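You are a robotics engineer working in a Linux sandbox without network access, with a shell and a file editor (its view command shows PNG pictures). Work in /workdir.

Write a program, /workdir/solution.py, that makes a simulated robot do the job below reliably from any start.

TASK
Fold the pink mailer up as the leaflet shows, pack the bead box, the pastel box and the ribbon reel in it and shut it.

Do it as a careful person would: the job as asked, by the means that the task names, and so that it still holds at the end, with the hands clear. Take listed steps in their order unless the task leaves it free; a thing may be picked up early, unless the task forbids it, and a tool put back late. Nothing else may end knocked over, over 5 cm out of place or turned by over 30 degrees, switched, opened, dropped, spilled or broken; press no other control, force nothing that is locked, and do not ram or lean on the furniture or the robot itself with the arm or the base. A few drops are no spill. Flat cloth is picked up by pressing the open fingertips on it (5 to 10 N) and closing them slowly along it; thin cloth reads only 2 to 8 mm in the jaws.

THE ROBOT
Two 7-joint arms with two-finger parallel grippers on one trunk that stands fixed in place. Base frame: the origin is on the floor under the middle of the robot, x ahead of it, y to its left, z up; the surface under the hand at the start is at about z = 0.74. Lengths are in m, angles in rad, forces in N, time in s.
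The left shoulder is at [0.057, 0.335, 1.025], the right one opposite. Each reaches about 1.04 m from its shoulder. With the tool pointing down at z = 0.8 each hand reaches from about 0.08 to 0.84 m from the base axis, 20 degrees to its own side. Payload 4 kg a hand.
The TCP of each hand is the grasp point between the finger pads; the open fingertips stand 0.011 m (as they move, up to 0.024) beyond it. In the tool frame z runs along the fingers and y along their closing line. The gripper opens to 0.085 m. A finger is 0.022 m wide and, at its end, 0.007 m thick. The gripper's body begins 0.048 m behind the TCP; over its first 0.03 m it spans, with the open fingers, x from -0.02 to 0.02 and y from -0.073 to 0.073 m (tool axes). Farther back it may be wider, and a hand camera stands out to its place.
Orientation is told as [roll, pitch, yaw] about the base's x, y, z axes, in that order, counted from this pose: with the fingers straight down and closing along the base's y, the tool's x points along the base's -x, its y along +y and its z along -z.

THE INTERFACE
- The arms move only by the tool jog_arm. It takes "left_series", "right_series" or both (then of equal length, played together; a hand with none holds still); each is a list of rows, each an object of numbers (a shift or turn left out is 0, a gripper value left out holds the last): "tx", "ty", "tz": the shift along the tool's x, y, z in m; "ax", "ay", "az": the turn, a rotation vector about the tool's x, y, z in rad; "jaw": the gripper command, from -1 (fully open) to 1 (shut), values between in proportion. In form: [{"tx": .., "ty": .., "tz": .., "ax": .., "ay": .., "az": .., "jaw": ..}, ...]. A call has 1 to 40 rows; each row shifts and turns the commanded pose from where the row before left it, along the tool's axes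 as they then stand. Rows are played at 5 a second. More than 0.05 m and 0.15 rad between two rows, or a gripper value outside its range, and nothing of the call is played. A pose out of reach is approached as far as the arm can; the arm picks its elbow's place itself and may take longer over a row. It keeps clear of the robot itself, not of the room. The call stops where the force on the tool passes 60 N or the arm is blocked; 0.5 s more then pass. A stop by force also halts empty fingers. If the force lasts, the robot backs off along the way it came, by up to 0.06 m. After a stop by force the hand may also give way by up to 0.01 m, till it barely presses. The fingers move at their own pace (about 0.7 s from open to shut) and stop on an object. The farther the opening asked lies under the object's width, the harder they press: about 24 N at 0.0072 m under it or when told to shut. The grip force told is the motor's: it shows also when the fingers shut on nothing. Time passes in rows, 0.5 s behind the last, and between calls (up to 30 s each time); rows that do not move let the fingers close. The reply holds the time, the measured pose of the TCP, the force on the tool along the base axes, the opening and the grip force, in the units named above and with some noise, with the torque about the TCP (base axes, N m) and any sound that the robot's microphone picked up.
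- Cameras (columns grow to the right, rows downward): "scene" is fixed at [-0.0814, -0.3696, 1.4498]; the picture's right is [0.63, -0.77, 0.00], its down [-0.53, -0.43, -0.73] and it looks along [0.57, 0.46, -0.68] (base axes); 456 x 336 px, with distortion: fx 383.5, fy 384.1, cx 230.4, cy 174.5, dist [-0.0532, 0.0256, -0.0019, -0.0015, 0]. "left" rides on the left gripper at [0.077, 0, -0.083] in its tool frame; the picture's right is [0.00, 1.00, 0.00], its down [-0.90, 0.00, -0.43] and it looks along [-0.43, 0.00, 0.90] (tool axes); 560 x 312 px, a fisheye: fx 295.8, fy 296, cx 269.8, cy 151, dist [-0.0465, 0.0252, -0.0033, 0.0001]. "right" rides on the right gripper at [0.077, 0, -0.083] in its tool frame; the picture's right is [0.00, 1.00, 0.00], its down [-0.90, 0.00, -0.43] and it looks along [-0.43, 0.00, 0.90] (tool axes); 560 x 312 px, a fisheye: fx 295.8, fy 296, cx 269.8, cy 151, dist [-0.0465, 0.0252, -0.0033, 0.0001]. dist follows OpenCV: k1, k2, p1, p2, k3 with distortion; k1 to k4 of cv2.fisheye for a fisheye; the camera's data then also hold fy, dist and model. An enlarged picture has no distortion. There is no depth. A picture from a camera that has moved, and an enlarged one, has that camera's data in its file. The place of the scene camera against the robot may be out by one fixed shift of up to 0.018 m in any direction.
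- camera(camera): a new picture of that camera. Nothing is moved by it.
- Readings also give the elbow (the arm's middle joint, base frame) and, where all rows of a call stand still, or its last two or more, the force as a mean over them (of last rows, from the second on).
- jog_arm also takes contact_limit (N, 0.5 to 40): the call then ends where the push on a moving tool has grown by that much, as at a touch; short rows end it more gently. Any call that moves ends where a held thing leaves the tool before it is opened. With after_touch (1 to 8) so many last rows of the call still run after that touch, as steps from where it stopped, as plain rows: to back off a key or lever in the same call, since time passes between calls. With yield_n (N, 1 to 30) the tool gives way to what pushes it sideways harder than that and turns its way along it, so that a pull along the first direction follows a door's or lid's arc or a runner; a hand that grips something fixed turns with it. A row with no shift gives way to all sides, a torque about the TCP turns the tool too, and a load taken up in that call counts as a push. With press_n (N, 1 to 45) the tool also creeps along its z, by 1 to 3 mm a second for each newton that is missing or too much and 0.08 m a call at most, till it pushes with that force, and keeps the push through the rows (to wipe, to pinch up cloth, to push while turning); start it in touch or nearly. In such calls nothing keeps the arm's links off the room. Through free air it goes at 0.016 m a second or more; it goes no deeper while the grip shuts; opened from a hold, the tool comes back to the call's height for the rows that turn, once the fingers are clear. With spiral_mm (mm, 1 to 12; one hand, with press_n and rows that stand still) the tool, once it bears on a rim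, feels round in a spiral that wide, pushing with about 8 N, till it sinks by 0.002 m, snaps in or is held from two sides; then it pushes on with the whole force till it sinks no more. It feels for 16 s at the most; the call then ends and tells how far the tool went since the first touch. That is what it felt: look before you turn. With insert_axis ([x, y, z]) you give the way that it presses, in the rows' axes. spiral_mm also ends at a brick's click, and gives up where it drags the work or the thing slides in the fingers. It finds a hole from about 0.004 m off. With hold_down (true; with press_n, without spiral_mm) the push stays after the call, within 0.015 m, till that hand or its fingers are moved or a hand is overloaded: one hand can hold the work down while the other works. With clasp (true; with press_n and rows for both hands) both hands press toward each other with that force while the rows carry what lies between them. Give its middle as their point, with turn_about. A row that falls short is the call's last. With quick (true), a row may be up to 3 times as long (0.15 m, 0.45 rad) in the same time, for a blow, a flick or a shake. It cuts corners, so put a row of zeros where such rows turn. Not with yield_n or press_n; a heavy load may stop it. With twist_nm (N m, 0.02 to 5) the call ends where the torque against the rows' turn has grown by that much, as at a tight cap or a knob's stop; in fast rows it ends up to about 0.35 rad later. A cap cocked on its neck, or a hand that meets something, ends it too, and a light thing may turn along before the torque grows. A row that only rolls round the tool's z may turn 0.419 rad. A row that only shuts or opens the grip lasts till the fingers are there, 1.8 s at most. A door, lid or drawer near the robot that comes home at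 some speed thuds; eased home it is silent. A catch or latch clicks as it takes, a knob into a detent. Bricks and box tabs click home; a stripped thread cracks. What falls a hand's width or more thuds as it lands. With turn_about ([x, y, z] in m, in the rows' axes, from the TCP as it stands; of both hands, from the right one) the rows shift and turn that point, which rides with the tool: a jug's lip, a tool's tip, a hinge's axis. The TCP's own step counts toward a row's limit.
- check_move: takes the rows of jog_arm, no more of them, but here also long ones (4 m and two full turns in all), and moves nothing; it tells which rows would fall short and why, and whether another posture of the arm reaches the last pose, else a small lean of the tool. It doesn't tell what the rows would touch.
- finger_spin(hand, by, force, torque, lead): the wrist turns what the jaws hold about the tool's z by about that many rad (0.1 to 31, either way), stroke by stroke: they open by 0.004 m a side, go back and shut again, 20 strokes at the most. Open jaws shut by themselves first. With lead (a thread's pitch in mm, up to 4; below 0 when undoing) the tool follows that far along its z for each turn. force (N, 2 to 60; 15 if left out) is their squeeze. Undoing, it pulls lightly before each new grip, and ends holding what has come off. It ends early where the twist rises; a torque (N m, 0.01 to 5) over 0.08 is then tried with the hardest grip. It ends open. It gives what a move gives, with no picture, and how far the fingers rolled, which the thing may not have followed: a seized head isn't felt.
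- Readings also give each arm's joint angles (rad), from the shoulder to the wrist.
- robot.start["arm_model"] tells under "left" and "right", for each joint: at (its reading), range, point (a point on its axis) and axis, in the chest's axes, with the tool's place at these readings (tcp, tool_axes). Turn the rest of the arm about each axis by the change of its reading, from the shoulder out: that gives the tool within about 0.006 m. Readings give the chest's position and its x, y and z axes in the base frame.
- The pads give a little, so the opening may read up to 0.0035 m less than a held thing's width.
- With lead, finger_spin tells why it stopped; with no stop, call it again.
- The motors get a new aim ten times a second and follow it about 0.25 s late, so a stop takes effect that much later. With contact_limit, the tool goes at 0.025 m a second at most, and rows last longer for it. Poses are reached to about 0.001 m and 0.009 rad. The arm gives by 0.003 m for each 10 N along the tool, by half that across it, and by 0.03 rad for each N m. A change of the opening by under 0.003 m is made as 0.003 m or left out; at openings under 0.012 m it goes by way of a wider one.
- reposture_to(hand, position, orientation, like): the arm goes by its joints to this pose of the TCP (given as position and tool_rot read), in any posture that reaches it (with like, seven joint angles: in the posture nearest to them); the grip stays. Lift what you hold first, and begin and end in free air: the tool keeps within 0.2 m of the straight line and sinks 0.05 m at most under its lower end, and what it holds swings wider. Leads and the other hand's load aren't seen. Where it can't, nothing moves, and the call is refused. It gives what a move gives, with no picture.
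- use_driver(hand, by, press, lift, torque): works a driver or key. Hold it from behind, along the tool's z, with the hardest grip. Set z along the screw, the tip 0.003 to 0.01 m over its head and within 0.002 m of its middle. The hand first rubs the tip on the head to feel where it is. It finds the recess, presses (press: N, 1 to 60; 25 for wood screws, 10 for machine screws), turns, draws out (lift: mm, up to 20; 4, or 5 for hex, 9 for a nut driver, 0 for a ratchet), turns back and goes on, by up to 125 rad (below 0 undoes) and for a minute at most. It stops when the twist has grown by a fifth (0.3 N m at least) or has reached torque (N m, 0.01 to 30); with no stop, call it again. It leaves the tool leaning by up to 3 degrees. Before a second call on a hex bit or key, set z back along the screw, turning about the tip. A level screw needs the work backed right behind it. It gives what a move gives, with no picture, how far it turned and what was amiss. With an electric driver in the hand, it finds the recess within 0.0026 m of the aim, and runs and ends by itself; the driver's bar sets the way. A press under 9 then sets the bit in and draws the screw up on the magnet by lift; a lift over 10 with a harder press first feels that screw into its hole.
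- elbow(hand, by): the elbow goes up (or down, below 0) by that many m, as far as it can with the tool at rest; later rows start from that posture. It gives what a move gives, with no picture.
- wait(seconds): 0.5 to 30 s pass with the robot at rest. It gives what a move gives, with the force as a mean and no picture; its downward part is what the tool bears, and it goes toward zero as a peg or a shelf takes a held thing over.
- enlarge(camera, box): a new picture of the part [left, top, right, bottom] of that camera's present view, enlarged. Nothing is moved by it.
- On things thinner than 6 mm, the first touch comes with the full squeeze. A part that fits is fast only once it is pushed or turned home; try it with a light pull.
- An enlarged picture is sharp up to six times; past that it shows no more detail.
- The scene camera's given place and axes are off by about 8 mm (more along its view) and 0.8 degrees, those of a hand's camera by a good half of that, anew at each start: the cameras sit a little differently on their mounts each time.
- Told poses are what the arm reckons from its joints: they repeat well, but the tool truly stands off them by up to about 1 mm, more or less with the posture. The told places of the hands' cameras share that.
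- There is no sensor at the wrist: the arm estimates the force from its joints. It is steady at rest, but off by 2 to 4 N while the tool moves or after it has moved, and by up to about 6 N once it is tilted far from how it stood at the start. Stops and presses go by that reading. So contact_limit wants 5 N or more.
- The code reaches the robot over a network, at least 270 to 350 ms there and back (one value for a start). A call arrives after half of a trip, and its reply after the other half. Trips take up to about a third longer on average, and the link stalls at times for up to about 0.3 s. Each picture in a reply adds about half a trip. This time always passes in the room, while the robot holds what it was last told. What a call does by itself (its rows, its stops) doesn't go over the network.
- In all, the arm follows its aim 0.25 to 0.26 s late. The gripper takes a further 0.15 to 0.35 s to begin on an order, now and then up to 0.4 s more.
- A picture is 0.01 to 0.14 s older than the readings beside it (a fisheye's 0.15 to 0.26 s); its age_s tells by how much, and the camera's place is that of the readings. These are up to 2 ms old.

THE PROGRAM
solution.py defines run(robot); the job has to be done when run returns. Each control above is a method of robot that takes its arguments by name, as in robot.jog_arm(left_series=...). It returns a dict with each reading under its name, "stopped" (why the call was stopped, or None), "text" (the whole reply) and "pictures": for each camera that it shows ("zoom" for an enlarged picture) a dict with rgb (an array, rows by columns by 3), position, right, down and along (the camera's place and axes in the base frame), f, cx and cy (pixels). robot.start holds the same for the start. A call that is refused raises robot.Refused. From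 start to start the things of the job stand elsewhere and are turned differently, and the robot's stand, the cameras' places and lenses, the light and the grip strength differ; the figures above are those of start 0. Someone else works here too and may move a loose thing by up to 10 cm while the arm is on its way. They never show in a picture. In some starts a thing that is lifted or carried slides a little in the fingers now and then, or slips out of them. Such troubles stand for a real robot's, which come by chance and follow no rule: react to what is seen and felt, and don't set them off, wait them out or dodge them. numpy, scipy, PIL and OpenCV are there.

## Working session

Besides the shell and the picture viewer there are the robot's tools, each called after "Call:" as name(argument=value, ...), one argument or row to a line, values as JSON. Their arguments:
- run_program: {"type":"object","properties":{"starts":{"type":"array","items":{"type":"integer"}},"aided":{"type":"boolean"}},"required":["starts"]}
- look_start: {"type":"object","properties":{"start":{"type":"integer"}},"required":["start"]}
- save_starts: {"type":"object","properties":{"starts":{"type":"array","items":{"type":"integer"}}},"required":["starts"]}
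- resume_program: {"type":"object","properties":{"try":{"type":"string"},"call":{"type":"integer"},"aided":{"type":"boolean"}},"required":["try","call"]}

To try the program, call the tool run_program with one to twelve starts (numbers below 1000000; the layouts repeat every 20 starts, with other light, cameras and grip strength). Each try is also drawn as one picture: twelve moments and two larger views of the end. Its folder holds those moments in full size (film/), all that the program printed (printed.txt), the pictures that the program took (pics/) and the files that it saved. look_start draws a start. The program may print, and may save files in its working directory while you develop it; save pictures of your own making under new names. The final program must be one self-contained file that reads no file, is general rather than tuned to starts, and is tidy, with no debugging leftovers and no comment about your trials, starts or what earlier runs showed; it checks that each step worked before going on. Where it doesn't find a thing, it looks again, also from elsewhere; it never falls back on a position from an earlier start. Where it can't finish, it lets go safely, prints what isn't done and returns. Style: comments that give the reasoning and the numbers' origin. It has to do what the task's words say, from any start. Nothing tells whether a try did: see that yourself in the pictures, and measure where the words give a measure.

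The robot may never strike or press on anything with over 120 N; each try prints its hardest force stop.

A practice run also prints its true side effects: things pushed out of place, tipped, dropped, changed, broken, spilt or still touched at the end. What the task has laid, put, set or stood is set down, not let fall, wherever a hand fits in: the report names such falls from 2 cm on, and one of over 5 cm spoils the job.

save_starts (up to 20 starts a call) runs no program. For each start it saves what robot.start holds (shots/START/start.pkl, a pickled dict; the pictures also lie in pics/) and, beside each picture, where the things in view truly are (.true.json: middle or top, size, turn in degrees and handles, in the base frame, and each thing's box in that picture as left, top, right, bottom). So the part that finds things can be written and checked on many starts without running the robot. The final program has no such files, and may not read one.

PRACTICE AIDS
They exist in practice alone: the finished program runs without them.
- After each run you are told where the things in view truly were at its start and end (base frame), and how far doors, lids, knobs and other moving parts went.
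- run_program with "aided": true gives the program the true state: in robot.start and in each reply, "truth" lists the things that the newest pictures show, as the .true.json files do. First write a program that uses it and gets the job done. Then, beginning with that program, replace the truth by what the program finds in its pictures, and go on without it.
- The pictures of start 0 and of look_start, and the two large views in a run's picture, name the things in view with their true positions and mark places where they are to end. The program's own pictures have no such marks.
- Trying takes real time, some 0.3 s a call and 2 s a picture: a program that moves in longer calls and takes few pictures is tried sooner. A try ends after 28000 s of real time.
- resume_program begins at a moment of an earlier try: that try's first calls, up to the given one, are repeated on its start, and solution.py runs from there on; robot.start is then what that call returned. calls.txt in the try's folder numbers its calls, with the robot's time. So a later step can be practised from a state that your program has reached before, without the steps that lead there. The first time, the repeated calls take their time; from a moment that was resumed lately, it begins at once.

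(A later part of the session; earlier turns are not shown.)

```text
truly, parts that move: pink mailer left back ear turns from 90 (shut) to 0 (open) degrees: 0 at the start, -35.8 to 157.3 on the way, 89.5 at the end; pink mailer left lid wing turns from 90 (shut) to 0 (open) degrees: 0 at the start, 0 to 0.1 on the way, 0.1 at the end; pink mailer left outer wall turns from 90 (shut) to 0 (open) degrees: -0 at the start, -0 to 90.4 on the way, 89.6 at the end; pink mailer left wall top turns from 90 (shut) to 0 (open) degrees: 0 at the start, 0 to 99.7 on the way, 84.3 at the end; pink mailer back wall turns from 90 (shut) to 0 (open) degrees: -0 at the start, -0 to 150.2 on the way, 89.7 at the end; pink mailer left inner wall turns from 90 (shut) to 0 (open) degrees: 0 at the start, 0 to 109.9 on the way, 95 at the end; pink mailer lid turns from 90 (shut) to 0 (open) degrees: -0 at the start, -0.1 to 9.8 on the way, 0 at the end; pink mailer right lid wing turns from 90 (shut) to 0 (open) degrees: 0 at the start, 0 to 1.8 on the way, 1.2 at the end
Trouble with the tuck flap and left wing: a pose is out of reach.
Trouble with the tuck flap and left wing: a pose is out of reach.
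Trouble with the tuck flap and left wing: a pose is out of reach.
Trouble with the tuck flap and left wing: a pose is out of reach.
Trouble with the tuck flap and left wing: a pose is out of reach.
Trouble with the tuck flap and left wing: a pose is out of reach.
Trouble with the tuck flap and left wing: a pose is out of reach.
Giving up: there is no getting on with the tuck flap and left wing.
Not done: the tuck flap and left wing, the right wing, the lid.

start 318: the program ran to its end; ended at 842 s after 395 calls; force stops 0; side effects: none; picture: runs/047_start318/film.png
truly, at the start (base frame, m): pink mailer middle [0.485, 0.052, 0.741], turned -63.0 degrees; bead box middle [0.585, -0.259, 0.749], turned 125.0 degrees; pink mailer inside top [0.489, 0.054, 0.743], turned -63.0 degrees; pastel box middle [0.711, 0.324, 0.748], turned -129.0 degrees; ribbon reel middle [0.721, -0.139, 0.749], turned -65.0 degrees; pink mailer left back ear middle [0.511, 0.197, 0.741], turned to 0.0 degrees (shut 90.0, open 0.0); pink mailer left outer wall middle [0.428, 0.163, 0.741], turned to -0.0 degrees (shut 90.0, open 0.0); pink mailer back wall middle [0.566, 0.094, 0.741], turned to -0.0 degrees (shut 90.0, open 0.0); pink mailer left lid wing middle [0.597, 0.229, 0.741], turned to 0.0 degrees (shut 90.0, open 0.0); pink mailer left wall top middle [0.412, 0.194, 0.741], turned to 0.0 degrees (shut 90.0, open 0.0); pink mailer right inner wall middle [0.574, -0.12, 0.741], turned to 0.0 degrees (shut 90.0, open 0.0); pink mailer right front ear middle [0.459, -0.092, 0.741], turned to -0.0 degrees (shut 90.0, open 0.0); pink mailer left inner wall middle [0.396, 0.225, 0.741], turned to 0.0 degrees (shut 90.0, open 0.0); pink mailer right wall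 top middle [0.559, -0.09, 0.741], turned to 0.0 degrees (shut 90.0, open 0.0); pink mailer lid middle [0.645, 0.135, 0.741], turned to -0.0 degrees (shut 90.0, open 0.0); pink mailer right outer wall middle [0.543, -0.059, 0.741], turned to -0.0 degrees (shut 90.0, open 0.0)
truly, at the end (base frame, m): pink mailer left wall top middle [0.477, 0.096, 0.805], turned to 85.8 degrees (shut 90.0, open 0.0); pink mailer right wall top middle [0.478, -0.085, 0.805], turned to 84.6 degrees (shut 90.0, open 0.0); pink mailer left outer wall middle [0.477, 0.099, 0.773], turned to 89.6 degrees (shut 90.0, open 0.0); pink mailer right outer wall middle [0.478, -0.088, 0.773], turned to 89.6 degrees (shut 90.0, open 0.0); pink mailer left front ear middle [0.444, 0.095, 0.772], turned to 89.5 degrees (shut 90.0, open 0.0); pink mailer left inner wall middle [0.477, 0.092, 0.774], turned to 93.5 degrees (shut 90.0, open 0.0); pink mailer right inner wall middle [0.478, -0.081, 0.774], turned to 94.7 degrees (shut 90.0, open 0.0); pink mailer right lid wing middle [0.479, -0.075, 0.779], turned to 95.3 degrees (shut 90.0, open 0.0); pink mailer lid middle [0.478, 0.005, 0.802], turned to 91.2 degrees (shut 90.0, open 0.0); pink mailer front wall middle [0.418, 0.005, 0.773], turned to 89.3 degrees (shut 90.0, open 0.0); pink mailer tuck flap middle [0.422, 0.005, 0.772], turned to 88.4 degrees (shut 90.0, open 0.0); pink mailer back wall middle [0.536, 0.006, 0.773], turned to 91.1 degrees (shut 90.0, open 0.0); owl wing middle [0.588, -0.465, 0.745], turned -76.0 degrees; owl beak middle [0.696, -0.481, 0.745], turned -55.0 degrees
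truly, parts that move: pink mailer left back ear turns from 90 (shut) to 0 (open) degrees: 0 at the start, -30.4 to 156.8 on the way, 89.5 at the end; pink mailer left outer wall turns from 90 (shut) to 0 (open) degrees: -0 at the start, -0 to 90.4 on the way, 89.6 at the end; pink mailer back wall turns from 90 (shut) to 0 (open) degrees: -0 at the start, -0 to 148.9 on the way, 91.1 at the end; pink mailer left lid wing turns from 90 (shut) to 0 (open) degrees: 0 at the start, 0 to 162.6 on the way, 95.5 at the end; pink mailer left wall top turns from 90 (shut) to 0 (open) degrees: 0 at the start, -0.1 to 99.1 on the way, 85.8 at the end; pink mailer right inner wall turns from 90 (shut) to 0 (open) degrees: 0 at the start, 0 to 110.4 on the way, 94.7 at the end; pink mailer right front ear turns from 90 (shut) to 0 (open) degrees: -0 at the start, -5.9 to 163.5 on the way, 89.5 at the end; pink mailer left inner wall turns from 90 (shut) to 0 (open) degrees: 0 at the start, 0 to 109.3 on the way, 93.5 at the end
The mailer is folded, packed and shut.
```

```bash
cd /workdir; ls; ls dev src runs | head -150
```

```text
__pycache__
dev
log.txt
pics
runs
shots
solution.py
src
start0
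dev:
a.png
b.png
b1.png
b2.png
b_see_036.py
bak038
bak045
bench.json
c_fold_033.py
c_fold_035.py
c_fold_036.py
cam.py
chk.py
d1.py
d2.py
d3.py
d4.py
d5.py
d_job_035.py
d_job_036.py
e1.py
e10.py
e2.py
e3.py
e4.py
e5.py
e6.py
e7.py
e8.py
e9.py
fake.py
final.sh
fuzz.py
geo.py
kin.py
ld.py
leaf.png
lg.py
lib.py
lib0.py
m1.png
m1.py
m2.py
m3.py
m4.py
m5.py
mk.sh
off.py
scenes0.png
scenes1.png
t1.py
t10.py
t11.py
t12.py
t13.py
t14.py
t15.py
t16.py
t17.py
t18.py
t19.py
t2.py
t20.py
t21.py
t3.py
t4.py
t5.py
t6.py
t7.py
t8.py
t9.py
v1.py
wrap.py

runs:
002_start19
003_start11
004_start11
005_start11
006_start11
007_start11
008_start11
009_start11
009_start4
010_start11
010_start31
010_start51
010_start71
011_start11
011_start31
012_start11
012_start31
013_start11
013_start21
013_start51
013_start71
014_start11
014_start31
015_start11
015_start31
015_start51
015_start71
016_start11
016_start31
017_start11
018_start11
018_start31
018_start51
018_start71
019_start11
019_start31
020_start11
020_start3
021_start11
021_start3
022_start11
022_start3
023_start11
023_start23
024_start11
025_start11
026_start11
026_start31
027_start11
027_start31
028_start31
029_start11
030_start11
031_start11
032_start11
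033_start11
034_start15
034_start3
034_start34
034_start4
034_start8
034_start9
035_start0
035_start11
035_start18
035_start9
036_start0
036_start10
036_start12
036_start14
036_start18
036_start3
036_start4
```

```bash
cd /workdir; cat runs/047_start315/notes.txt | tail -80; cat runs/047_start315/printed.txt; wc src/*
```

```text
#108 look [450.6   0.8  -0. ] misfit 0.004 t=None fL -2,-0,1 fR -1,1,-0 | M 451,0,0 y0 t0 | BW80 FW82 LBE82 LFE84 RBE82 RFE84 || F85 B80 LFE82 LBE89 RFE79 RBE87
#114 upright t=289.5 fL -1,-0,-1 fR -2,3,2 | M 451,1,1 y0 t0 | BW89 LBE82 LFE84 RBE82 RFE84
#118 under t=295.9 fL -1,1,-0 fR -3,1,3 | M 451,1,1 y0 t0 | BW86 LBE81 LFE84 RBE82 RFE84 RIW7 ROW18 RWT8
#121 95 t=306.4 fL -1,0,-1 fR -0,1,3 | M 451,0,1 y0 t0 | BW84 LBE81 LFE84 RIW11 RWT83
#130 shut gap 9.2 t=321.1 fL -2,1,5 fR 2,-2,-8 | M 452,0,5 y0 t2 | BW86 LBE81 LFE84 RIW109 RWT71
#134 eased t=331.0 fL -1,1,1 fR 0,-0,-0 | M 451,0,1 y0 t1 | BW86 LBE81 LFE84 RIW101 RWT78
#135 pressed t=333.1 fL -1,1,-1 fR 0,-0,2 | M 451,1,1 y0 t0 | BW86 LBE81 LFE84
#139 look [451.5   1.3   0.1] misfit 0.007 t=None fL -1,0,-2 fR 0,1,-0 | M 451,1,0 y0 t0 | BW88 LBE81 LFE84 || LFE82 LBE90
#141 look [452.    0.5   0.2] misfit 0.003 t=None fL 0,-1,1 fR 0,-1,0 | M 451,1,0 y0 t0 | BW88 LBE81 LFE84 || LFE81 LBE92
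#148 under t=360.5 fL -1,1,-2 fR -2,-1,4 | M 452,-1,4 y0 t3 | BW88 LBE81 LFE84 LIW7 LOW17 LWT8
#151 95 t=371.0 fL 0,0,2 fR -1,1,1 | M 452,0,1 y0 t0 | BW88 LIW11 LWT83
#160 shut gap 9.2 t=385.4 fL 1,-1,-5 fR -2,4,6 | M 452,2,4 y0 t2 | BW88 LIW110 LWT70
#164 eased t=394.8 fL -0,0,0 fR -1,2,2 | M 453,0,2 y0 t1 | BW88 LIW101 LWT78
#165 pressed t=396.9 fL -1,-1,1 fR -1,-0,4 | M 452,-1,1 y0 t0 | BW88 LIW95 LWT84
#169 look [455.2  -0.5   0.1] misfit 0.001 t=None fL 0,0,-1 fR 0,-0,-1 | M 452,0,0 y0 t0 | BW89 LIW95 LWT84 || 
#172 bead box at [ 562.8 -236.4] yaw 72 t=None fL 1,1,-0 fR 0,-1,1 | M 452,0,0 y0 t0 | BW89 LIW95 LWT84 || true [ 565. -234.  749.] -108.0
#175 gripped 42.0 t=419.4 fL 1,-1,-1 fR -0,-1,-0 | M 452,0,0 y0 t0 | BW89 LIW95 LWT84
#179 vacated 0.000 at [106.4 279.9  41. ] t=None fL -0,0,-1 fR 0,-0,-1 | M 452,0,0 y0 t0 | BW89 LIW95 LWT84
#181 vacated 0.000 at [ 64.  280.   41.2] t=None fL -1,1,-1 fR 1,-2,-2 | M 452,0,0 y0 t0 | BW89 LIW95 LWT84
#183 vacated 0.000 at [ 21.9 280.1  41. ] t=None fL -1,0,-1 fR 2,-1,-2 | M 452,0,0 y0 t0 | BW89 LIW95 LWT84
#185 vacated 0.000 at [-20.  280.1  40.8] t=None fL -1,0,-1 fR 2,-1,-2 | M 452,0,0 y0 t0 | BW89 LIW95 LWT84
#187 vacated 0.000 at [-20.5 280.3  42.2] t=None fL -1,-0,-0 fR 0,0,0 | M 452,0,0 y0 t0 | BW89 LIW95 LWT84
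#189 vacated 0.000 at [-17.7 224.9  42. ] t=None fL -1,-0,-0 fR 1,-1,-0 | M 452,0,0 y0 t0 | BW89 LIW95 LWT84
#191 vacated 0.000 at [-15.  169.9  42. ] t=None fL -1,-0,-0 fR 1,-1,-1 | M 452,0,0 y0 t0 | BW89 LIW95 LWT84
#193 vacated 0.000 at [-15.3 150.   95.2] t=None fL -0,-0,-0 fR 0,-1,-1 | M 452,0,0 y0 t0 | BW89 LIW95 LWT84
#195 vacated 0.000 at [-15.1 110.1  94.7] t=None fL -0,-0,-0 fR -0,-1,-0 | M 452,0,0 y0 t0 | BW89 LIW95 LWT84
#197 vacated 0.000 at [-15.   70.1  94.7] t=None fL -0,-0,-0 fR 1,-1,1 | M 452,0,0 y0 t0 | BW89 LIW95 LWT84
#199 vacated 0.000 at [ 1.9 15.  96. ] t=None fL -0,-0,-0 fR 1,-1,0 | M 452,0,0 y0 t0 | BW89 LIW95 LWT84
#201 vacated 0.000 at [ 18.4 -39.4  97. ] t=None fL -0,-0,-0 fR -0,-1,1 | M 452,0,0 y0 t0 | BW89 LIW95 LWT84
#203 vacated 0.000 at [ 24.5 -39.6  59.2] t=None fL -0,-0,-1 fR -0,2,2 | M 452,0,0 y0 t0 | BW89 LIW95 LWT84
#204 set down 1.8 t=452.2 fL -1,-1,-1 fR -1,1,3 | M 452,0,0 y0 t0 | BW89 LIW95 LWT84
#208 look [455.2  -0.5   0. ] misfit 0.001 t=None fL -1,-2,-0 fR -0,1,-1 | M 452,0,0 y0 t0 | BW89 LIW95 LWT84 || 
#211 ribbon reel at [ 352.5 -316.1] yaw 0 t=None fL 1,1,-1 fR -0,-1,1 | M 452,0,0 y0 t0 | BW89 LIW95 LWT84 || true [ 354. -315.  749.] -51.0
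#214 gripped 50.0 t=470.5 fL 0,0,0 fR 0,-0,-1 | M 452,0,0 y0 t0 | BW89 LIW95 LWT84
#218 vacated 0.000 at [-102.   317.1   40.4] t=None fL -0,0,-1 fR 1,0,-1 | M 452,0,0 y0 t0 | BW89 LIW95 LWT84
#220 vacated 0.000 at [-61.2 298.5  40.4] t=None fL 0,0,-1 fR -0,-1,-1 | M 452,0,0 y0 t0 | BW89 LIW95 LWT84
#222 vacated 0.000 at [-20.1 280.   40.5] t=None fL 0,0,-1 fR -0,-2,0 | M 452,0,0 y0 t0 | BW89 LIW95 LWT84
#224 vacated 0.000 at [-20.4 280.   42. ] t=None fL 0,-2,-2 fR 1,0,0 | M 452,0,0 y0 t0 | BW89 LIW95 LWT84
#226 vacated 0.000 at [-17.6 224.9  42.2] t=None fL 0,-2,-1 fR -0,-1,0 | M 452,0,0 y0 t0 | BW89 LIW95 LWT84
#228 vacated 0.000 at [-15.4 170.   41.7] t=None fL 0,-2,-2 fR 1,-1,1 | M 452,0,0 y0 t0 | BW89 LIW95 LWT84
#230 vacated 0.000 at [-15.  150.2  95. ] t=None fL 0,-2,-1 fR 1,-0,-1 | M 452,0,0 y0 t0 | BW89 LIW95 LWT84
#232 vacated 0.000 at [-15.1 109.7  95. ] t=None fL 0,-2,-1 fR -0,-2,0 | M 452,0,0 y0 t0 | BW89 LIW95 LWT84
#234 vacated 0.000 at [-15.1  69.9  95.1] t=None fL 0,-1,-1 fR -0,-2,-0 | M 452,0,0 y0 t0 | BW89 LIW95 LWT84
#236 vacated 0.006 at [21.  28.4 93.2] t=None fL 0,-1,-1 fR 0,-1,0 | M 452,0,0 y0 t0 | BW89 LIW95 LWT84
#238 vacated 0.008 at [28.  27.7 55.7] t=None fL 1,-0,-0 fR 2,-0,2 | M 452,0,0 y0 t0 | BW89 LIW95 LWT84
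#239 set down 1.5 t=498.7 fL 0,-0,-0 fR 1,-0,1 | M 452,0,0 y0 t0 | BW89 LIW95 LWT84
#243 look [455.5  -0.4   0. ] misfit 0.001 t=None fL 0,-1,2 fR -1,-0,-1 | M 453,0,0 y0 t0 | BW89 LIW95 LWT84 || 
#245 look [454.9   1.1   0.2] misfit 0.000 t=None fL -0,-0,-1 fR 0,-1,1 | M 453,0,0 y0 t0 | BW89 LIW95 LWT84 || 
#248 pastel box at [484.1 324.6] yaw 92 t=None fL -2,-2,0 fR -0,-1,0 | M 453,0,0 y0 t0 | BW89 LIW95 LWT84 || true [485. 323. 748.] -178.0
#251 gripped 70.0 t=520.7 fL 0,-1,-0 fR -1,-0,0 | M 453,0,0 y0 t0 | BW89 LIW95 LWT84
#256 vacated 0.000 at [ 30.2 323.7  34.1] t=None fL 0,0,0 fR -2,-1,1 | M 453,0,0 y0 t0 | BW89 LIW95 LWT84
#258 vacated 0.001 at [  5.8 302.1  34.2] t=None fL 2,-1,-1 fR -2,-0,1 | M 453,0,0 y0 t0 | BW89 LIW95 LWT84
#260 vacated 0.000 at [-19.2 279.9  34.5] t=None fL 1,-0,0 fR -2,-0,1 | M 453,0,0 y0 t0 | BW89 LIW95 LWT84
#262 vacated 0.000 at [-19.1 279.8  41.9] t=None fL -1,-1,-0 fR -2,-0,1 | M 453,0,0 y0 t0 | BW89 LIW95 LWT84
#264 vacated 0.001 at [-17.1 224.8  41.9] t=None fL -0,1,-2 fR -2,-0,1 | M 453,0,0 y0 t0 | BW89 LIW95 LWT84
#266 vacated 0.000 at [-14.9 169.8  42. ] t=None fL 0,1,-2 fR -2,-0,1 | M 453,0,0 y0 t0 | BW89 LIW95 LWT84
#268 vacated 0.000 at [-14.9 149.8  95.3] t=None fL 0,-0,-1 fR -2,-0,1 | M 453,0,0 y0 t0 | BW89 LIW95 LWT84
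#270 vacated 0.000 at [-14.8 110.   94.8] t=None fL -0,-0,-0 fR -2,-0,0 | M 453,0,0 y0 t0 | BW89 LIW95 LWT84
#272 vacated 0.001 at [-14.9  70.1  94.9] t=None fL -1,0,-1 fR -2,0,0 | M 453,0,0 y0 t0 | BW89 LIW95 LWT84
#274 vacated 0.001 at [-25.4  30.3  90.3] t=None fL 0,1,-1 fR -2,0,0 | M 453,0,0 y0 t0 | BW89 LIW95 LWT84
#276 vacated 0.000 at [-35.9 -10.1  85.4] t=None fL 0,0,1 fR -2,0,0 | M 453,0,0 y0 t0 | BW89 LIW95 LWT84
#278 vacated 0.000 at [-30.1  -9.9  47.6] t=None fL -0,1,0 fR -2,-0,0 | M 453,0,0 y0 t0 | BW89 LIW95 LWT84
#279 set down 2.8 t=550.9 fL 0,0,2 fR -2,0,0 | M 453,0,0 y0 t0 | BW89 LIW95 LWT84
#283 look [454.6   0.8   0.1] misfit 0.004 t=None fL -1,0,-1 fR 0,0,0 | M 453,0,0 y0 t0 | BW89 LIW95 LWT84 || 
#285 look [456.1  -0.6   0.1] misfit 0.005 t=None fL 1,-2,-0 fR -1,-0,-0 | M 453,0,0 y0 t0 | BW89 LIW95 LWT84 || 
#291 trouble: a pose is out of reach t=578.4 fL 0,1,-0 fR -1,2,3 | M 457,0,1 y0 t0 | BW89 LIW95 LWT84
#298 look [459.2  -0.8  -0. ] misfit 0.006 t=None fL 1,-0,-1 fR -1,-1,-1 | M 456,0,0 y0 t0 | BW89 LIW95 LWT84 || 
#304 trouble: a pose is out of reach t=613.2 fL -0,0,-1 fR -2,0,0 | M 459,1,1 y0 t0 | BW90 LIW95 LWT84
#311 look [462.1  -0.5  -0.3] misfit 0.005 t=None fL 1,-1,-2 fR 0,-0,0 | M 459,0,0 y0 t0 | BW90 LIW95 LWT84 || 
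#317 trouble: a pose is out of reach t=647.8 fL -1,-0,-1 fR -1,1,2 | M 462,0,1 y0 t0 | BW90 LIW95 LWT84
#324 look [465.1  -0.7  -0.2] misfit 0.005 t=None fL 1,-0,0 fR -1,0,-0 | M 462,0,0 y0 t0 | BW90 LIW95 LWT84 || 
#330 trouble: a pose is out of reach t=683.1 fL 0,0,-1 fR -2,1,3 | M 465,0,1 y0 t0 | BW90 LIW95 LWT84
#337 look [468.6  -1.6   0.1] misfit 0.004 t=None fL 0,-0,-0 fR 0,0,-1 | M 465,-1,0 y0 t0 | BW90 LIW95 LWT84 || 
#343 trouble: a pose is out of reach t=717.9 fL 0,1,-1 fR -1,-0,0 | M 469,-1,1 y0 t0 | BW90 LIW95 LWT84
#350 look [472.1  -2.    0. ] misfit 0.005 t=None fL 1,0,-2 fR 0,-1,-1 | M 469,-1,0 y0 t0 | BW90 LIW95 LWT84 || 
#356 trouble: a pose is out of reach t=753.0 fL -0,-1,-1 fR 0,-0,2 | M 473,-1,1 y0 t0 | BW90 LIW95 LWT84
#363 look [475.6  -1.9  -0. ] misfit 0.003 t=None fL 1,-2,-0 fR -2,-0,0 | M 473,-2,0 y0 t0 | BW90 LIW95 LWT84 || 
#369 trouble: a pose is out of reach t=788.7 fL 0,-1,-0 fR -2,-0,3 | M 476,-2,0 y0 t0 | BW90 LIW95 LWT84
#376 look [478.9  -2.8  -0.2] misfit 0.005 t=None fL -0,-1,-1 fR -0,-2,-0 | M 476,-2,0 y0 t0 | BW90 LIW95 LWT84 || 
#376 giving up: there is no getting on with the tuck flap and left wing t=None fL -0,-1,-1 fR -0,-2,-0 | M 476,-2,0 y0 t0 | BW90 LIW95 LWT84
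Trouble with the tuck flap and left wing: a pose is out of reach.
Trouble with the tuck flap and left wing: a pose is out of reach.
Trouble with the tuck flap and left wing: a pose is out of reach.
Trouble with the tuck flap and left wing: a pose is out of reach.
Trouble with the tuck flap and left wing: a pose is out of reach.
Trouble with the tuck flap and left wing: a pose is out of reach.
Trouble with the tuck flap and left wing: a pose is out of reach.
Giving up: there is no getting on with the tuck flap and left wing.
Not done: the tuck flap and left wing, the right wing, the lid.
  381  2384 16426 src/a_base.py
  414  2899 22336 src/b_see.py
  545  3663 28369 src/c_fold.py
  434  2784 23102 src/d_job.py
    4     3    38 src/z_run.py
 1778 11733 90271 total
```

```bash
cd /workdir; cat src/a_base.py
```

```text
"""Folds the pink mailer, packs the bead box, the ribbon reel and the pastel box, and shuts it.

The order is the leaflet's: front and back wall, the four ears, the two rolled side walls, and,
once the goods are in, the tuck flap, the wings and the lid.

Card springs back: a crease that is bent to some angle and held there for a few seconds comes to
rest at about 0.6 of it. So each flap is bent far past where it belongs, and then stays there by
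itself. One hand can thus do all the bending while the other holds the mailer.

After each step a hand's camera looks down, a model of the mailer's panels is fitted to the
picture, and the step is done over unless the fit shows that it has worked.
"""
import contextlib
import copy
import re

import numpy as np
import cv2
from scipy import ndimage, optimize
from scipy.spatial import cKDTree
from scipy.spatial.transform import Rotation

# All lengths in this file are mm and all angles degrees; metres and radians appear only in Arms.
HANDS = ("left", "right")
SIDE = {"left": 1, "right": -1}
OTHER = {"left": "right", "right": "left"}
FINGERS_DOWN = np.diag([-1.0, 1.0, -1.0])
SHOULDER = np.array([57.0, 335.0, 1025.0])


class Trouble(Exception):
    """What is seen or felt shows that a step has not worked."""


def vec(*parts):
    return np.array(parts, float)


def sin(a):
    return np.sin(np.radians(a))


def cos(a):
    return np.cos(np.radians(a))


def wrap(a):
    return (a + 180) % 360 - 180


def turned(axis, angle):
    return Rotation.from_rotvec(np.asarray(axis, float) * angle, degrees=True).as_matrix()


def yawed(angle):
    return turned((0, 0, 1), angle)


# ---------------------------------------------------------------------------------------------
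# Hand poses
#
# A pose is [x, y, z, yaw, lean_x, lean_y, gap]: the point midway between the fingertips' ends,
# the turn about the fingers, how far the wrist is tipped toward +x and +y, and the opening.
# Yaw is not wrapped, so that going from pose to pose winds the wrist the way it can go.
# At yaw 0 the jaws close along y and the camera is on the robot's side.
# ---------------------------------------------------------------------------------------------

def pose(x, y, z, yaw=0, lean=(0, 0), gap=0):
    return vec(x, y, z, yaw, lean[0], lean[1], gap)


def axes(p):
    """The tool's axes, as columns."""
    return turned((-p[5], p[4], 0), 1) @ yawed(p[3]) @ FINGERS_DOWN


def attitude(tool_axes, near_yaw):
    """Yaw and lean of given tool axes."""
    up = -tool_axes[:, 2]
    lean = up[:2] / max(np.hypot(*up[:2]), 1e-9) * np.degrees(np.arctan2(np.hypot(*up[:2]), up[2]))
    flat = turned((-lean[1], lean[0], 0), -1) @ tool_axes @ FINGERS_DOWN
    return vec(near_yaw + wrap(np.degrees(np.arctan2(flat[1, 0], flat[0, 0])) - near_yaw), *lean)


def tip_length(gap):
    """The fingers swing on 57 mm links: their ends lie 23.6 mm beyond the TCP when shut, 11 open."""
    return np.sqrt(57.15 ** 2 - (max(gap, 0) / 2 - 6.3) ** 2) - 33.2


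def shifted(p, x=0, y=0, z=0, gap=None):
    q = p + vec(x, y, z, 0, 0, 0, 0)
    if gap is not None:
        q[6] = gap
    return q


def withdrawn(p, by, gap=None):
    """The pose drawn back along the fingers."""
    return shifted(p, *(-by * axes(p)[:, 2]), gap=gap)


def swung(p, about, axis, angle):
    """The pose turned about a line."""
    turn = turned(axis, angle)
    return vec(*(about + turn @ (p[:3] - about)), *attitude(turn @ axes(p), p[3]), p[6])


def mirrored(p, side):
    """Steps are written for the left side (side 1) and mirrored for the right (-1)."""
    return p * vec(1, side, 1, side, 1, side, 1)


def with_point(local, at, yaw=0, lean=(0, 0), gap=0):
    """The pose that puts a point of the fingers (tool axes, from between their ends) at a place."""
    p = pose(*at, yaw, lean, gap)
    return shifted(p, *(-axes(p) @ np.asarray(local, float)))


# The shut fingers' end is 22 x 14 mm; 5.5 mm behind it their backs make it 25 mm thick.
TIP_CORNERS = np.array([(x, s * y, z) for x in (-11, 11) for s in (-1, 1) for y, z in ((7, 0), (12.5, -5.5))])


def touching(point, normal, yaw=0, lean=(0, 0)):
    """The pose in which the shut fingertips just touch a face (normal pointing out) over a point."""
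    p = pose(*point, yaw, lean)
    return shifted(p, *(normal * np.max(-TIP_CORNERS @ axes(p).T @ normal)))


def hand_balls(p):
    """Middles and radii of balls that together cover fingers, links, body, camera and wrist.

    The sizes are the gripper's given ones and, farther back, those that the scene camera shows.
    """
    jaw = p[6] / 2 + 6
    balls = np.array([(x, s * y, -back, radius) for s in (-1, 1) for x, y, back, radius in (
        (0, jaw, 8, 12), (0, jaw, 28, 12), (0, jaw + 12, 55, 20), (0, 52, 82, 22), (0, 0, 125, 42),
        (75, 0, 120, 26), (-38, 0, 125, 24), (45, 25, 175, 36), (0, 0, 178, 47), (0, 0, 230, 47))])
    return balls[:, :3] @ axes(p).T + p[:3], balls[:, 3]


def wrist_span(p, side):
    """The wrist lies 333 mm up the hand. It can be 245 to 735 mm from its shoulder."""
    return np.linalg.norm(withdrawn(p, 333)[:3] - SHOULDER * (1, side, 1))


def ramp(t, knots, values):
    """Piecewise linear blend of values (numbers or tuples) given at the knots."""
    values = np.asarray(values, float)
    if values.ndim == 1:
        return float(np.interp(t, knots, values))
    return np.array([np.interp(t, knots, column) for column in values.T])


class Arms:
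    """Plays poses (base frame) on the robot and keeps its latest readings.

    Rows are steps from the commanded pose, which is kept in aim; the measured one is in at.
    For a hand that holds something, holding gives the gap under which that thing must be gone.
    """

    def __init__(self, robot):
        self.robot = robot
        self.aim = {h: pose(0, 0, 0) for h in HANDS}
        self.at, self.force, self.holding = {}, {}, {}
        self.heard = ""
        self.read(robot.start)
        self.aim = {h: self.at[h].copy() for h in HANDS}

    def read(self, reply):
        self.heard += reply.get("heard", "")
        for h in HANDS:
            if h + "_position" in reply:
                tool = Rotation.from_euler("xyz", reply[h + "_tool_rot"]).as_matrix() @ FINGERS_DOWN
                gap = 1000 * reply[h + "_finger_gap"]
                tips = 1000 * np.array(reply[h + "_position"]) + tool[:, 2] * tip_length(gap)
                self.at[h] = vec(*tips, *attitude(tool, self.aim[h][3]), gap)
                self.force[h] = np.array(reply[h + "_force"])
        return reply

    @staticmethod
    def tcp(p):
        tool = axes(p)
        return p[:3] - tool[:, 2] * tip_length(p[6]), tool

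    def row(self, a, b):
        """The row of jog_arm that leads from one pose to another."""
        (p, tool), (q, then) = self.tcp(a), self.tcp(b)
        values = [*(tool.T @ (q - p) / 1000), *Rotation.from_matrix(tool.T @ then).as_rotvec(),
                  np.clip(1 - b[6] / 42.5, -1, 1)]
        return {k: float(v) for k, v in zip(("tx", "ty", "tz", "ax", "ay", "az", "jaw"), values)}

    def pieces(self, a, b, step, turn):
        """How many rows lead from a to b. A pure roll may turn 0.419 rad a row instead of 0.15."""
        d = b - a
        if np.abs(d[[0, 1, 2, 4, 5, 6]]).max() < 1e-6:
            return max(1, int(np.ceil(abs(d[3]) / (2.7 * turn))))
        for n in range(1, 400):
            rows = [self.row(a + d * t, a + d * (t + 1 / n)) for t in (0, 0.5 - 0.5 / n, 1 - 1 / n)]
            longest = 1000 * max(np.linalg.norm([r["tx"], r["ty"], r["tz"]]) for r in rows)
            widest = np.degrees(max(np.linalg.norm([r["ax"], r["ay"], r["az"]]) for r in rows))
            if abs(d[3]) / n < 20 and longest <= step and widest <= turn:
                break
        return n

    def play(self, ways, step=40, turn=7.5, **options):
        """Moves hands through lists of poses, in step with each other. Returns why it stopped, if so.

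        A row covers at most step mm and turn degrees, which sets the speed. A pose that is
        repeated gives the fingers 0.2 s more to open or shut.
        """
        length = max(len(w) for w in ways.values())
        ways = {h: [self.aim[h]] + list(w) + [w[-1]] * (length - len(w)) for h, w in ways.items()}
        paths = {h: [w[0]] for h, w in ways.items()}
        for i in range(length):
            n = max(self.pieces(w[i], w[i + 1], step, turn) for w in ways.values())
            for h, w in ways.items():
                paths[h] += [w[i] + (w[i + 1] - w[i]) * (k + 1) / n for k in range(n)]
        paths = {h: p[1:] for h, p in paths.items()}
        while any(paths.values()):
            rows = {h + "_series": [self.row(a, b) for a, b in zip([self.aim[h]] + p, p[:40])] for h, p in paths.items()}
            reply = self.robot.jog_arm(**rows, **options)
            stopped, done = reply["stopped"], 40
            # Card that slides along a closing finger passes for a lost grip: the move just goes on.
            if stopped and "left the tool" in stopped:
                stopped, done = None, int(re.search(r"row (\d+)", stopped).group(1))
            for h, path in paths.items():
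                self.aim[h] = path[:done][-1].copy()
            self.read(reply)
            for h in paths:
                if reply["stopped"] or "press_n" in options:
                    self.settle(h, 1)
                paths[h] = paths[h][done:]
            self.check_grips()
            if stopped:
                return stopped
        return None

    def check_grips(self):
        for hand, least in list(self.holding.items()):
            if self.at[hand][6] < least:
                del self.holding[hand]
                raise Trouble("the %s hand has lost its hold" % hand)

    def settle(self, hand, share):
        """Takes the reached pose for the commanded one, which the robot resets at stops and limits."""
        self.aim[hand][:6] += share * (self.at[hand] - self.aim[hand])[:6]

    def travel(self, ways, step=40):
        """A move that ends in free air, where the reached pose shows the true command.

        Poses are reached to about 1 mm; a larger miss means that the arm was held at a limit.
        """
        for _ in range(3):
            stopped = self.play(ways, step)
            off = {h: np.linalg.norm(self.at[h][:3] - w[-1][:3]) for h, w in ways.items()}
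            for h in ways:
                self.settle(h, 1 if off[h] > 2 else 0.4)
            if stopped:
                raise Trouble("a move was stopped: " + stopped)
            ways = {h: w[-1:] for h, w in ways.items() if off[h] > 2.5}
            if not ways:
                return
        raise Trouble("a pose is out of reach")

    def straighten(self, hand, p):
        """Goes to a pose in the usual elbow-up posture, with the wrist wound as the yaw says."""
        position, tool = self.tcp(shifted(p, gap=self.at[hand][6]))
        # These are about the joint angles of a hand that points down over its half of the table.
        like = [-0.5, 0.5, -0.85, 1.5, 0.35, 1.25, float(2.7 - np.radians(SIDE[hand] * p[3]))]
        reply = self.robot.reposture_to(
            hand=hand, position=[float(c) / 1000 for c in position], like=like,
            orientation=[float(c) for c in Rotation.from_matrix(tool @ FINGERS_DOWN).as_euler("xyz")])
        self.aim[hand][:6] = p[:6]
        self.read(reply)
        self.settle(hand, 0.4)

    def feel(self, hand, target, limit=6):
        """Moves toward a pose until something is touched; tells whether that happened.

        The force reading wanders by up to 4 N in motion, hence a limit of 6 N or more.
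        """
        return bool(self.play({hand: [target]}, step=4, contact_limit=limit))

    def press(self, hand, newtons):
        """Presses straight down and keeps doing so while the other hand works."""
        down = [float(c) for c in axes(self.aim[hand]).T @ vec(0, 0, -1)]
        self.play({hand: [self.aim[hand].copy()] * 3}, press_n=newtons, hold_down=True, insert_axis=down)

    def wait(self, seconds):
        self.read(self.robot.wait(seconds=seconds))

    def picture(self, camera):
        return self.read(self.robot.camera(camera=camera))["pictures"][camera]


# ---------------------------------------------------------------------------------------------
# The mailer
#
# Its frame lies on the table under the middle of the floor panel, x toward the lid, y to the
# left. The outline was measured on overhead pictures of the flat blank. The card is 3 mm thick
# and hinges in its middle plane.
# ---------------------------------------------------------------------------------------------

CARD = 3.0
# Where in the flat blank each panel's crease lies, and where the blank ends.
WALL_X, LID_X, TUCK_X, END_X = 58.8, 122.0, 236.1, 291.0
EAR_Y, WING_Y, OUTER_Y, TOP_Y, INNER_Y, FLAP_Y = 90.0, 82.0, 93.3, 156.3, 163.1, 222.5
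# The height of the folded walls over the table.
RIM = 66.0


def panel_table():
    """name: (parent, a point of the hinge, its axis, outline in the flat blank)"""
    def both(half):
        return half + [(x, -y) for x, y in half[::-1]]

    def across(half, side):
        return [(x, y * side) for x, y in half + [(-x, y) for x, y in half[::-1]]]

    notch = [(-LID_X + 10 * cos(a), 10 * sin(a)) for a in (90, 60, 30, 0)]
    corner = [(END_X - 22 + 22 * cos(a), 55 + 22 * sin(a)) for a in (90, 67.5, 45, 22.5, 0)]
    ear = [(120.5, 90), (118.5, 119), (104, 144), (66, 144), (62, 140), (61.5, 90)]
    wing = [(124, 82), (131, 103), (148, 121), (172, 135), (209, 135), (228, 82)]
    inner = [(56, INNER_Y), (53, FLAP_Y), (42, FLAP_Y), (41, 226), (21, 226), (20, FLAP_Y)]
    table = {
        "floor": (None, (0, 0), (0, 1, 0), both([(-WALL_X, OUTER_Y), (WALL_X, OUTER_Y)])),
        "front": ("floor", (-WALL_X, 0), (0, 1, 0), both([(-WALL_X, EAR_Y), (-LID_X, EAR_Y)] + notch)),
        "back": ("floor", (WALL_X, 0), (0, -1, 0), both([(WALL_X, EAR_Y), (LID_X, EAR_Y)])),
        "lid": ("back", (LID_X, 0), (0, -1, 0), both([(LID_X, WING_Y), (TUCK_X, WING_Y)])),
        "tuck": ("lid", (TUCK_X, 0), (0, -1, 0), both([(TUCK_X, 77)] + corner)),
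    }
    for name, s in SIDE.items():
        axis = (s, 0, 0)
        table[name + " front ear"] = ("front", (0, s * EAR_Y), axis, [(-x, s * y) for x, y in ear])
        table[name + " back ear"] = ("back", (0, s * EAR_Y), axis, [(x, s * y) for x, y in ear])
        table[name + " wing"] = ("lid", (0, s * WING_Y), axis, [(x, s * y) for x, y in wing])
        table[name + " outer"] = ("floor", (0, s * OUTER_Y), axis, across([(60, OUTER_Y), (60, TOP_Y)], s))
        table[name + " top"] = (name + " outer", (0, s * TOP_Y), axis, across([(58, TOP_Y), (58, INNER_Y)], s))
        table[name + " inner"] = (name + " top", (0, s * INNER_Y), axis, across(inner, s))
    return table


PANELS = panel_table()


def panel_places(folds):
    """Turn and shift of each panel, from the flat blank to the mailer folded by these angles."""
    places = {}
    for name, (parent, point, axis, _) in PANELS.items():
        turn, shift = places[parent] if parent else (np.eye(3), np.zeros(3))
        hinge, fold = vec(*point, CARD / 2), turned(axis, folds.get(name, 0))
        places[name] = (turn @ fold, turn @ (hinge - fold @ hinge) + shift)
    return places


def outer_face(name, x, y, folds):
    """Where a point of the blank's underside is once folded, and the way that face then looks."""
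    turn, shift = panel_places(folds)[name]
    return turn @ vec(x, y, 0) + shift, -turn[:, 2]


class Mailer:
    """Where the mailer is taken to stand, and the angle of each crease (0 flat, 90 as in the shut box)."""

    def __init__(self, x, y, yaw, table):
        self.x, self.y, self.yaw, self.table = x, y, yaw, table
        self.folds = dict.fromkeys(PANELS, 0)

    def point(self, points):
        return np.asarray(points, float) @ yawed(self.yaw).T + (self.x, self.y, self.table)

    def base(self, p, side=1):
        """A pose in the mailer's frame as one in the base frame."""
        p = mirrored(p, side)
        return vec(*self.point(p[:3]), p[3] + self.yaw, *(yawed(self.yaw)[:2, :2] @ p[4:6]), p[6])

    def local(self, p, side=1):
        """A pose in the base frame as one in the mailer's frame."""
        back = yawed(-self.yaw)
        return mirrored(vec(*(back @ (p[:3] - (self.x, self.y, self.table))), p[3] - self.yaw,
                            *(back[:2, :2] @ p[4:6]), p[6]), side)
```

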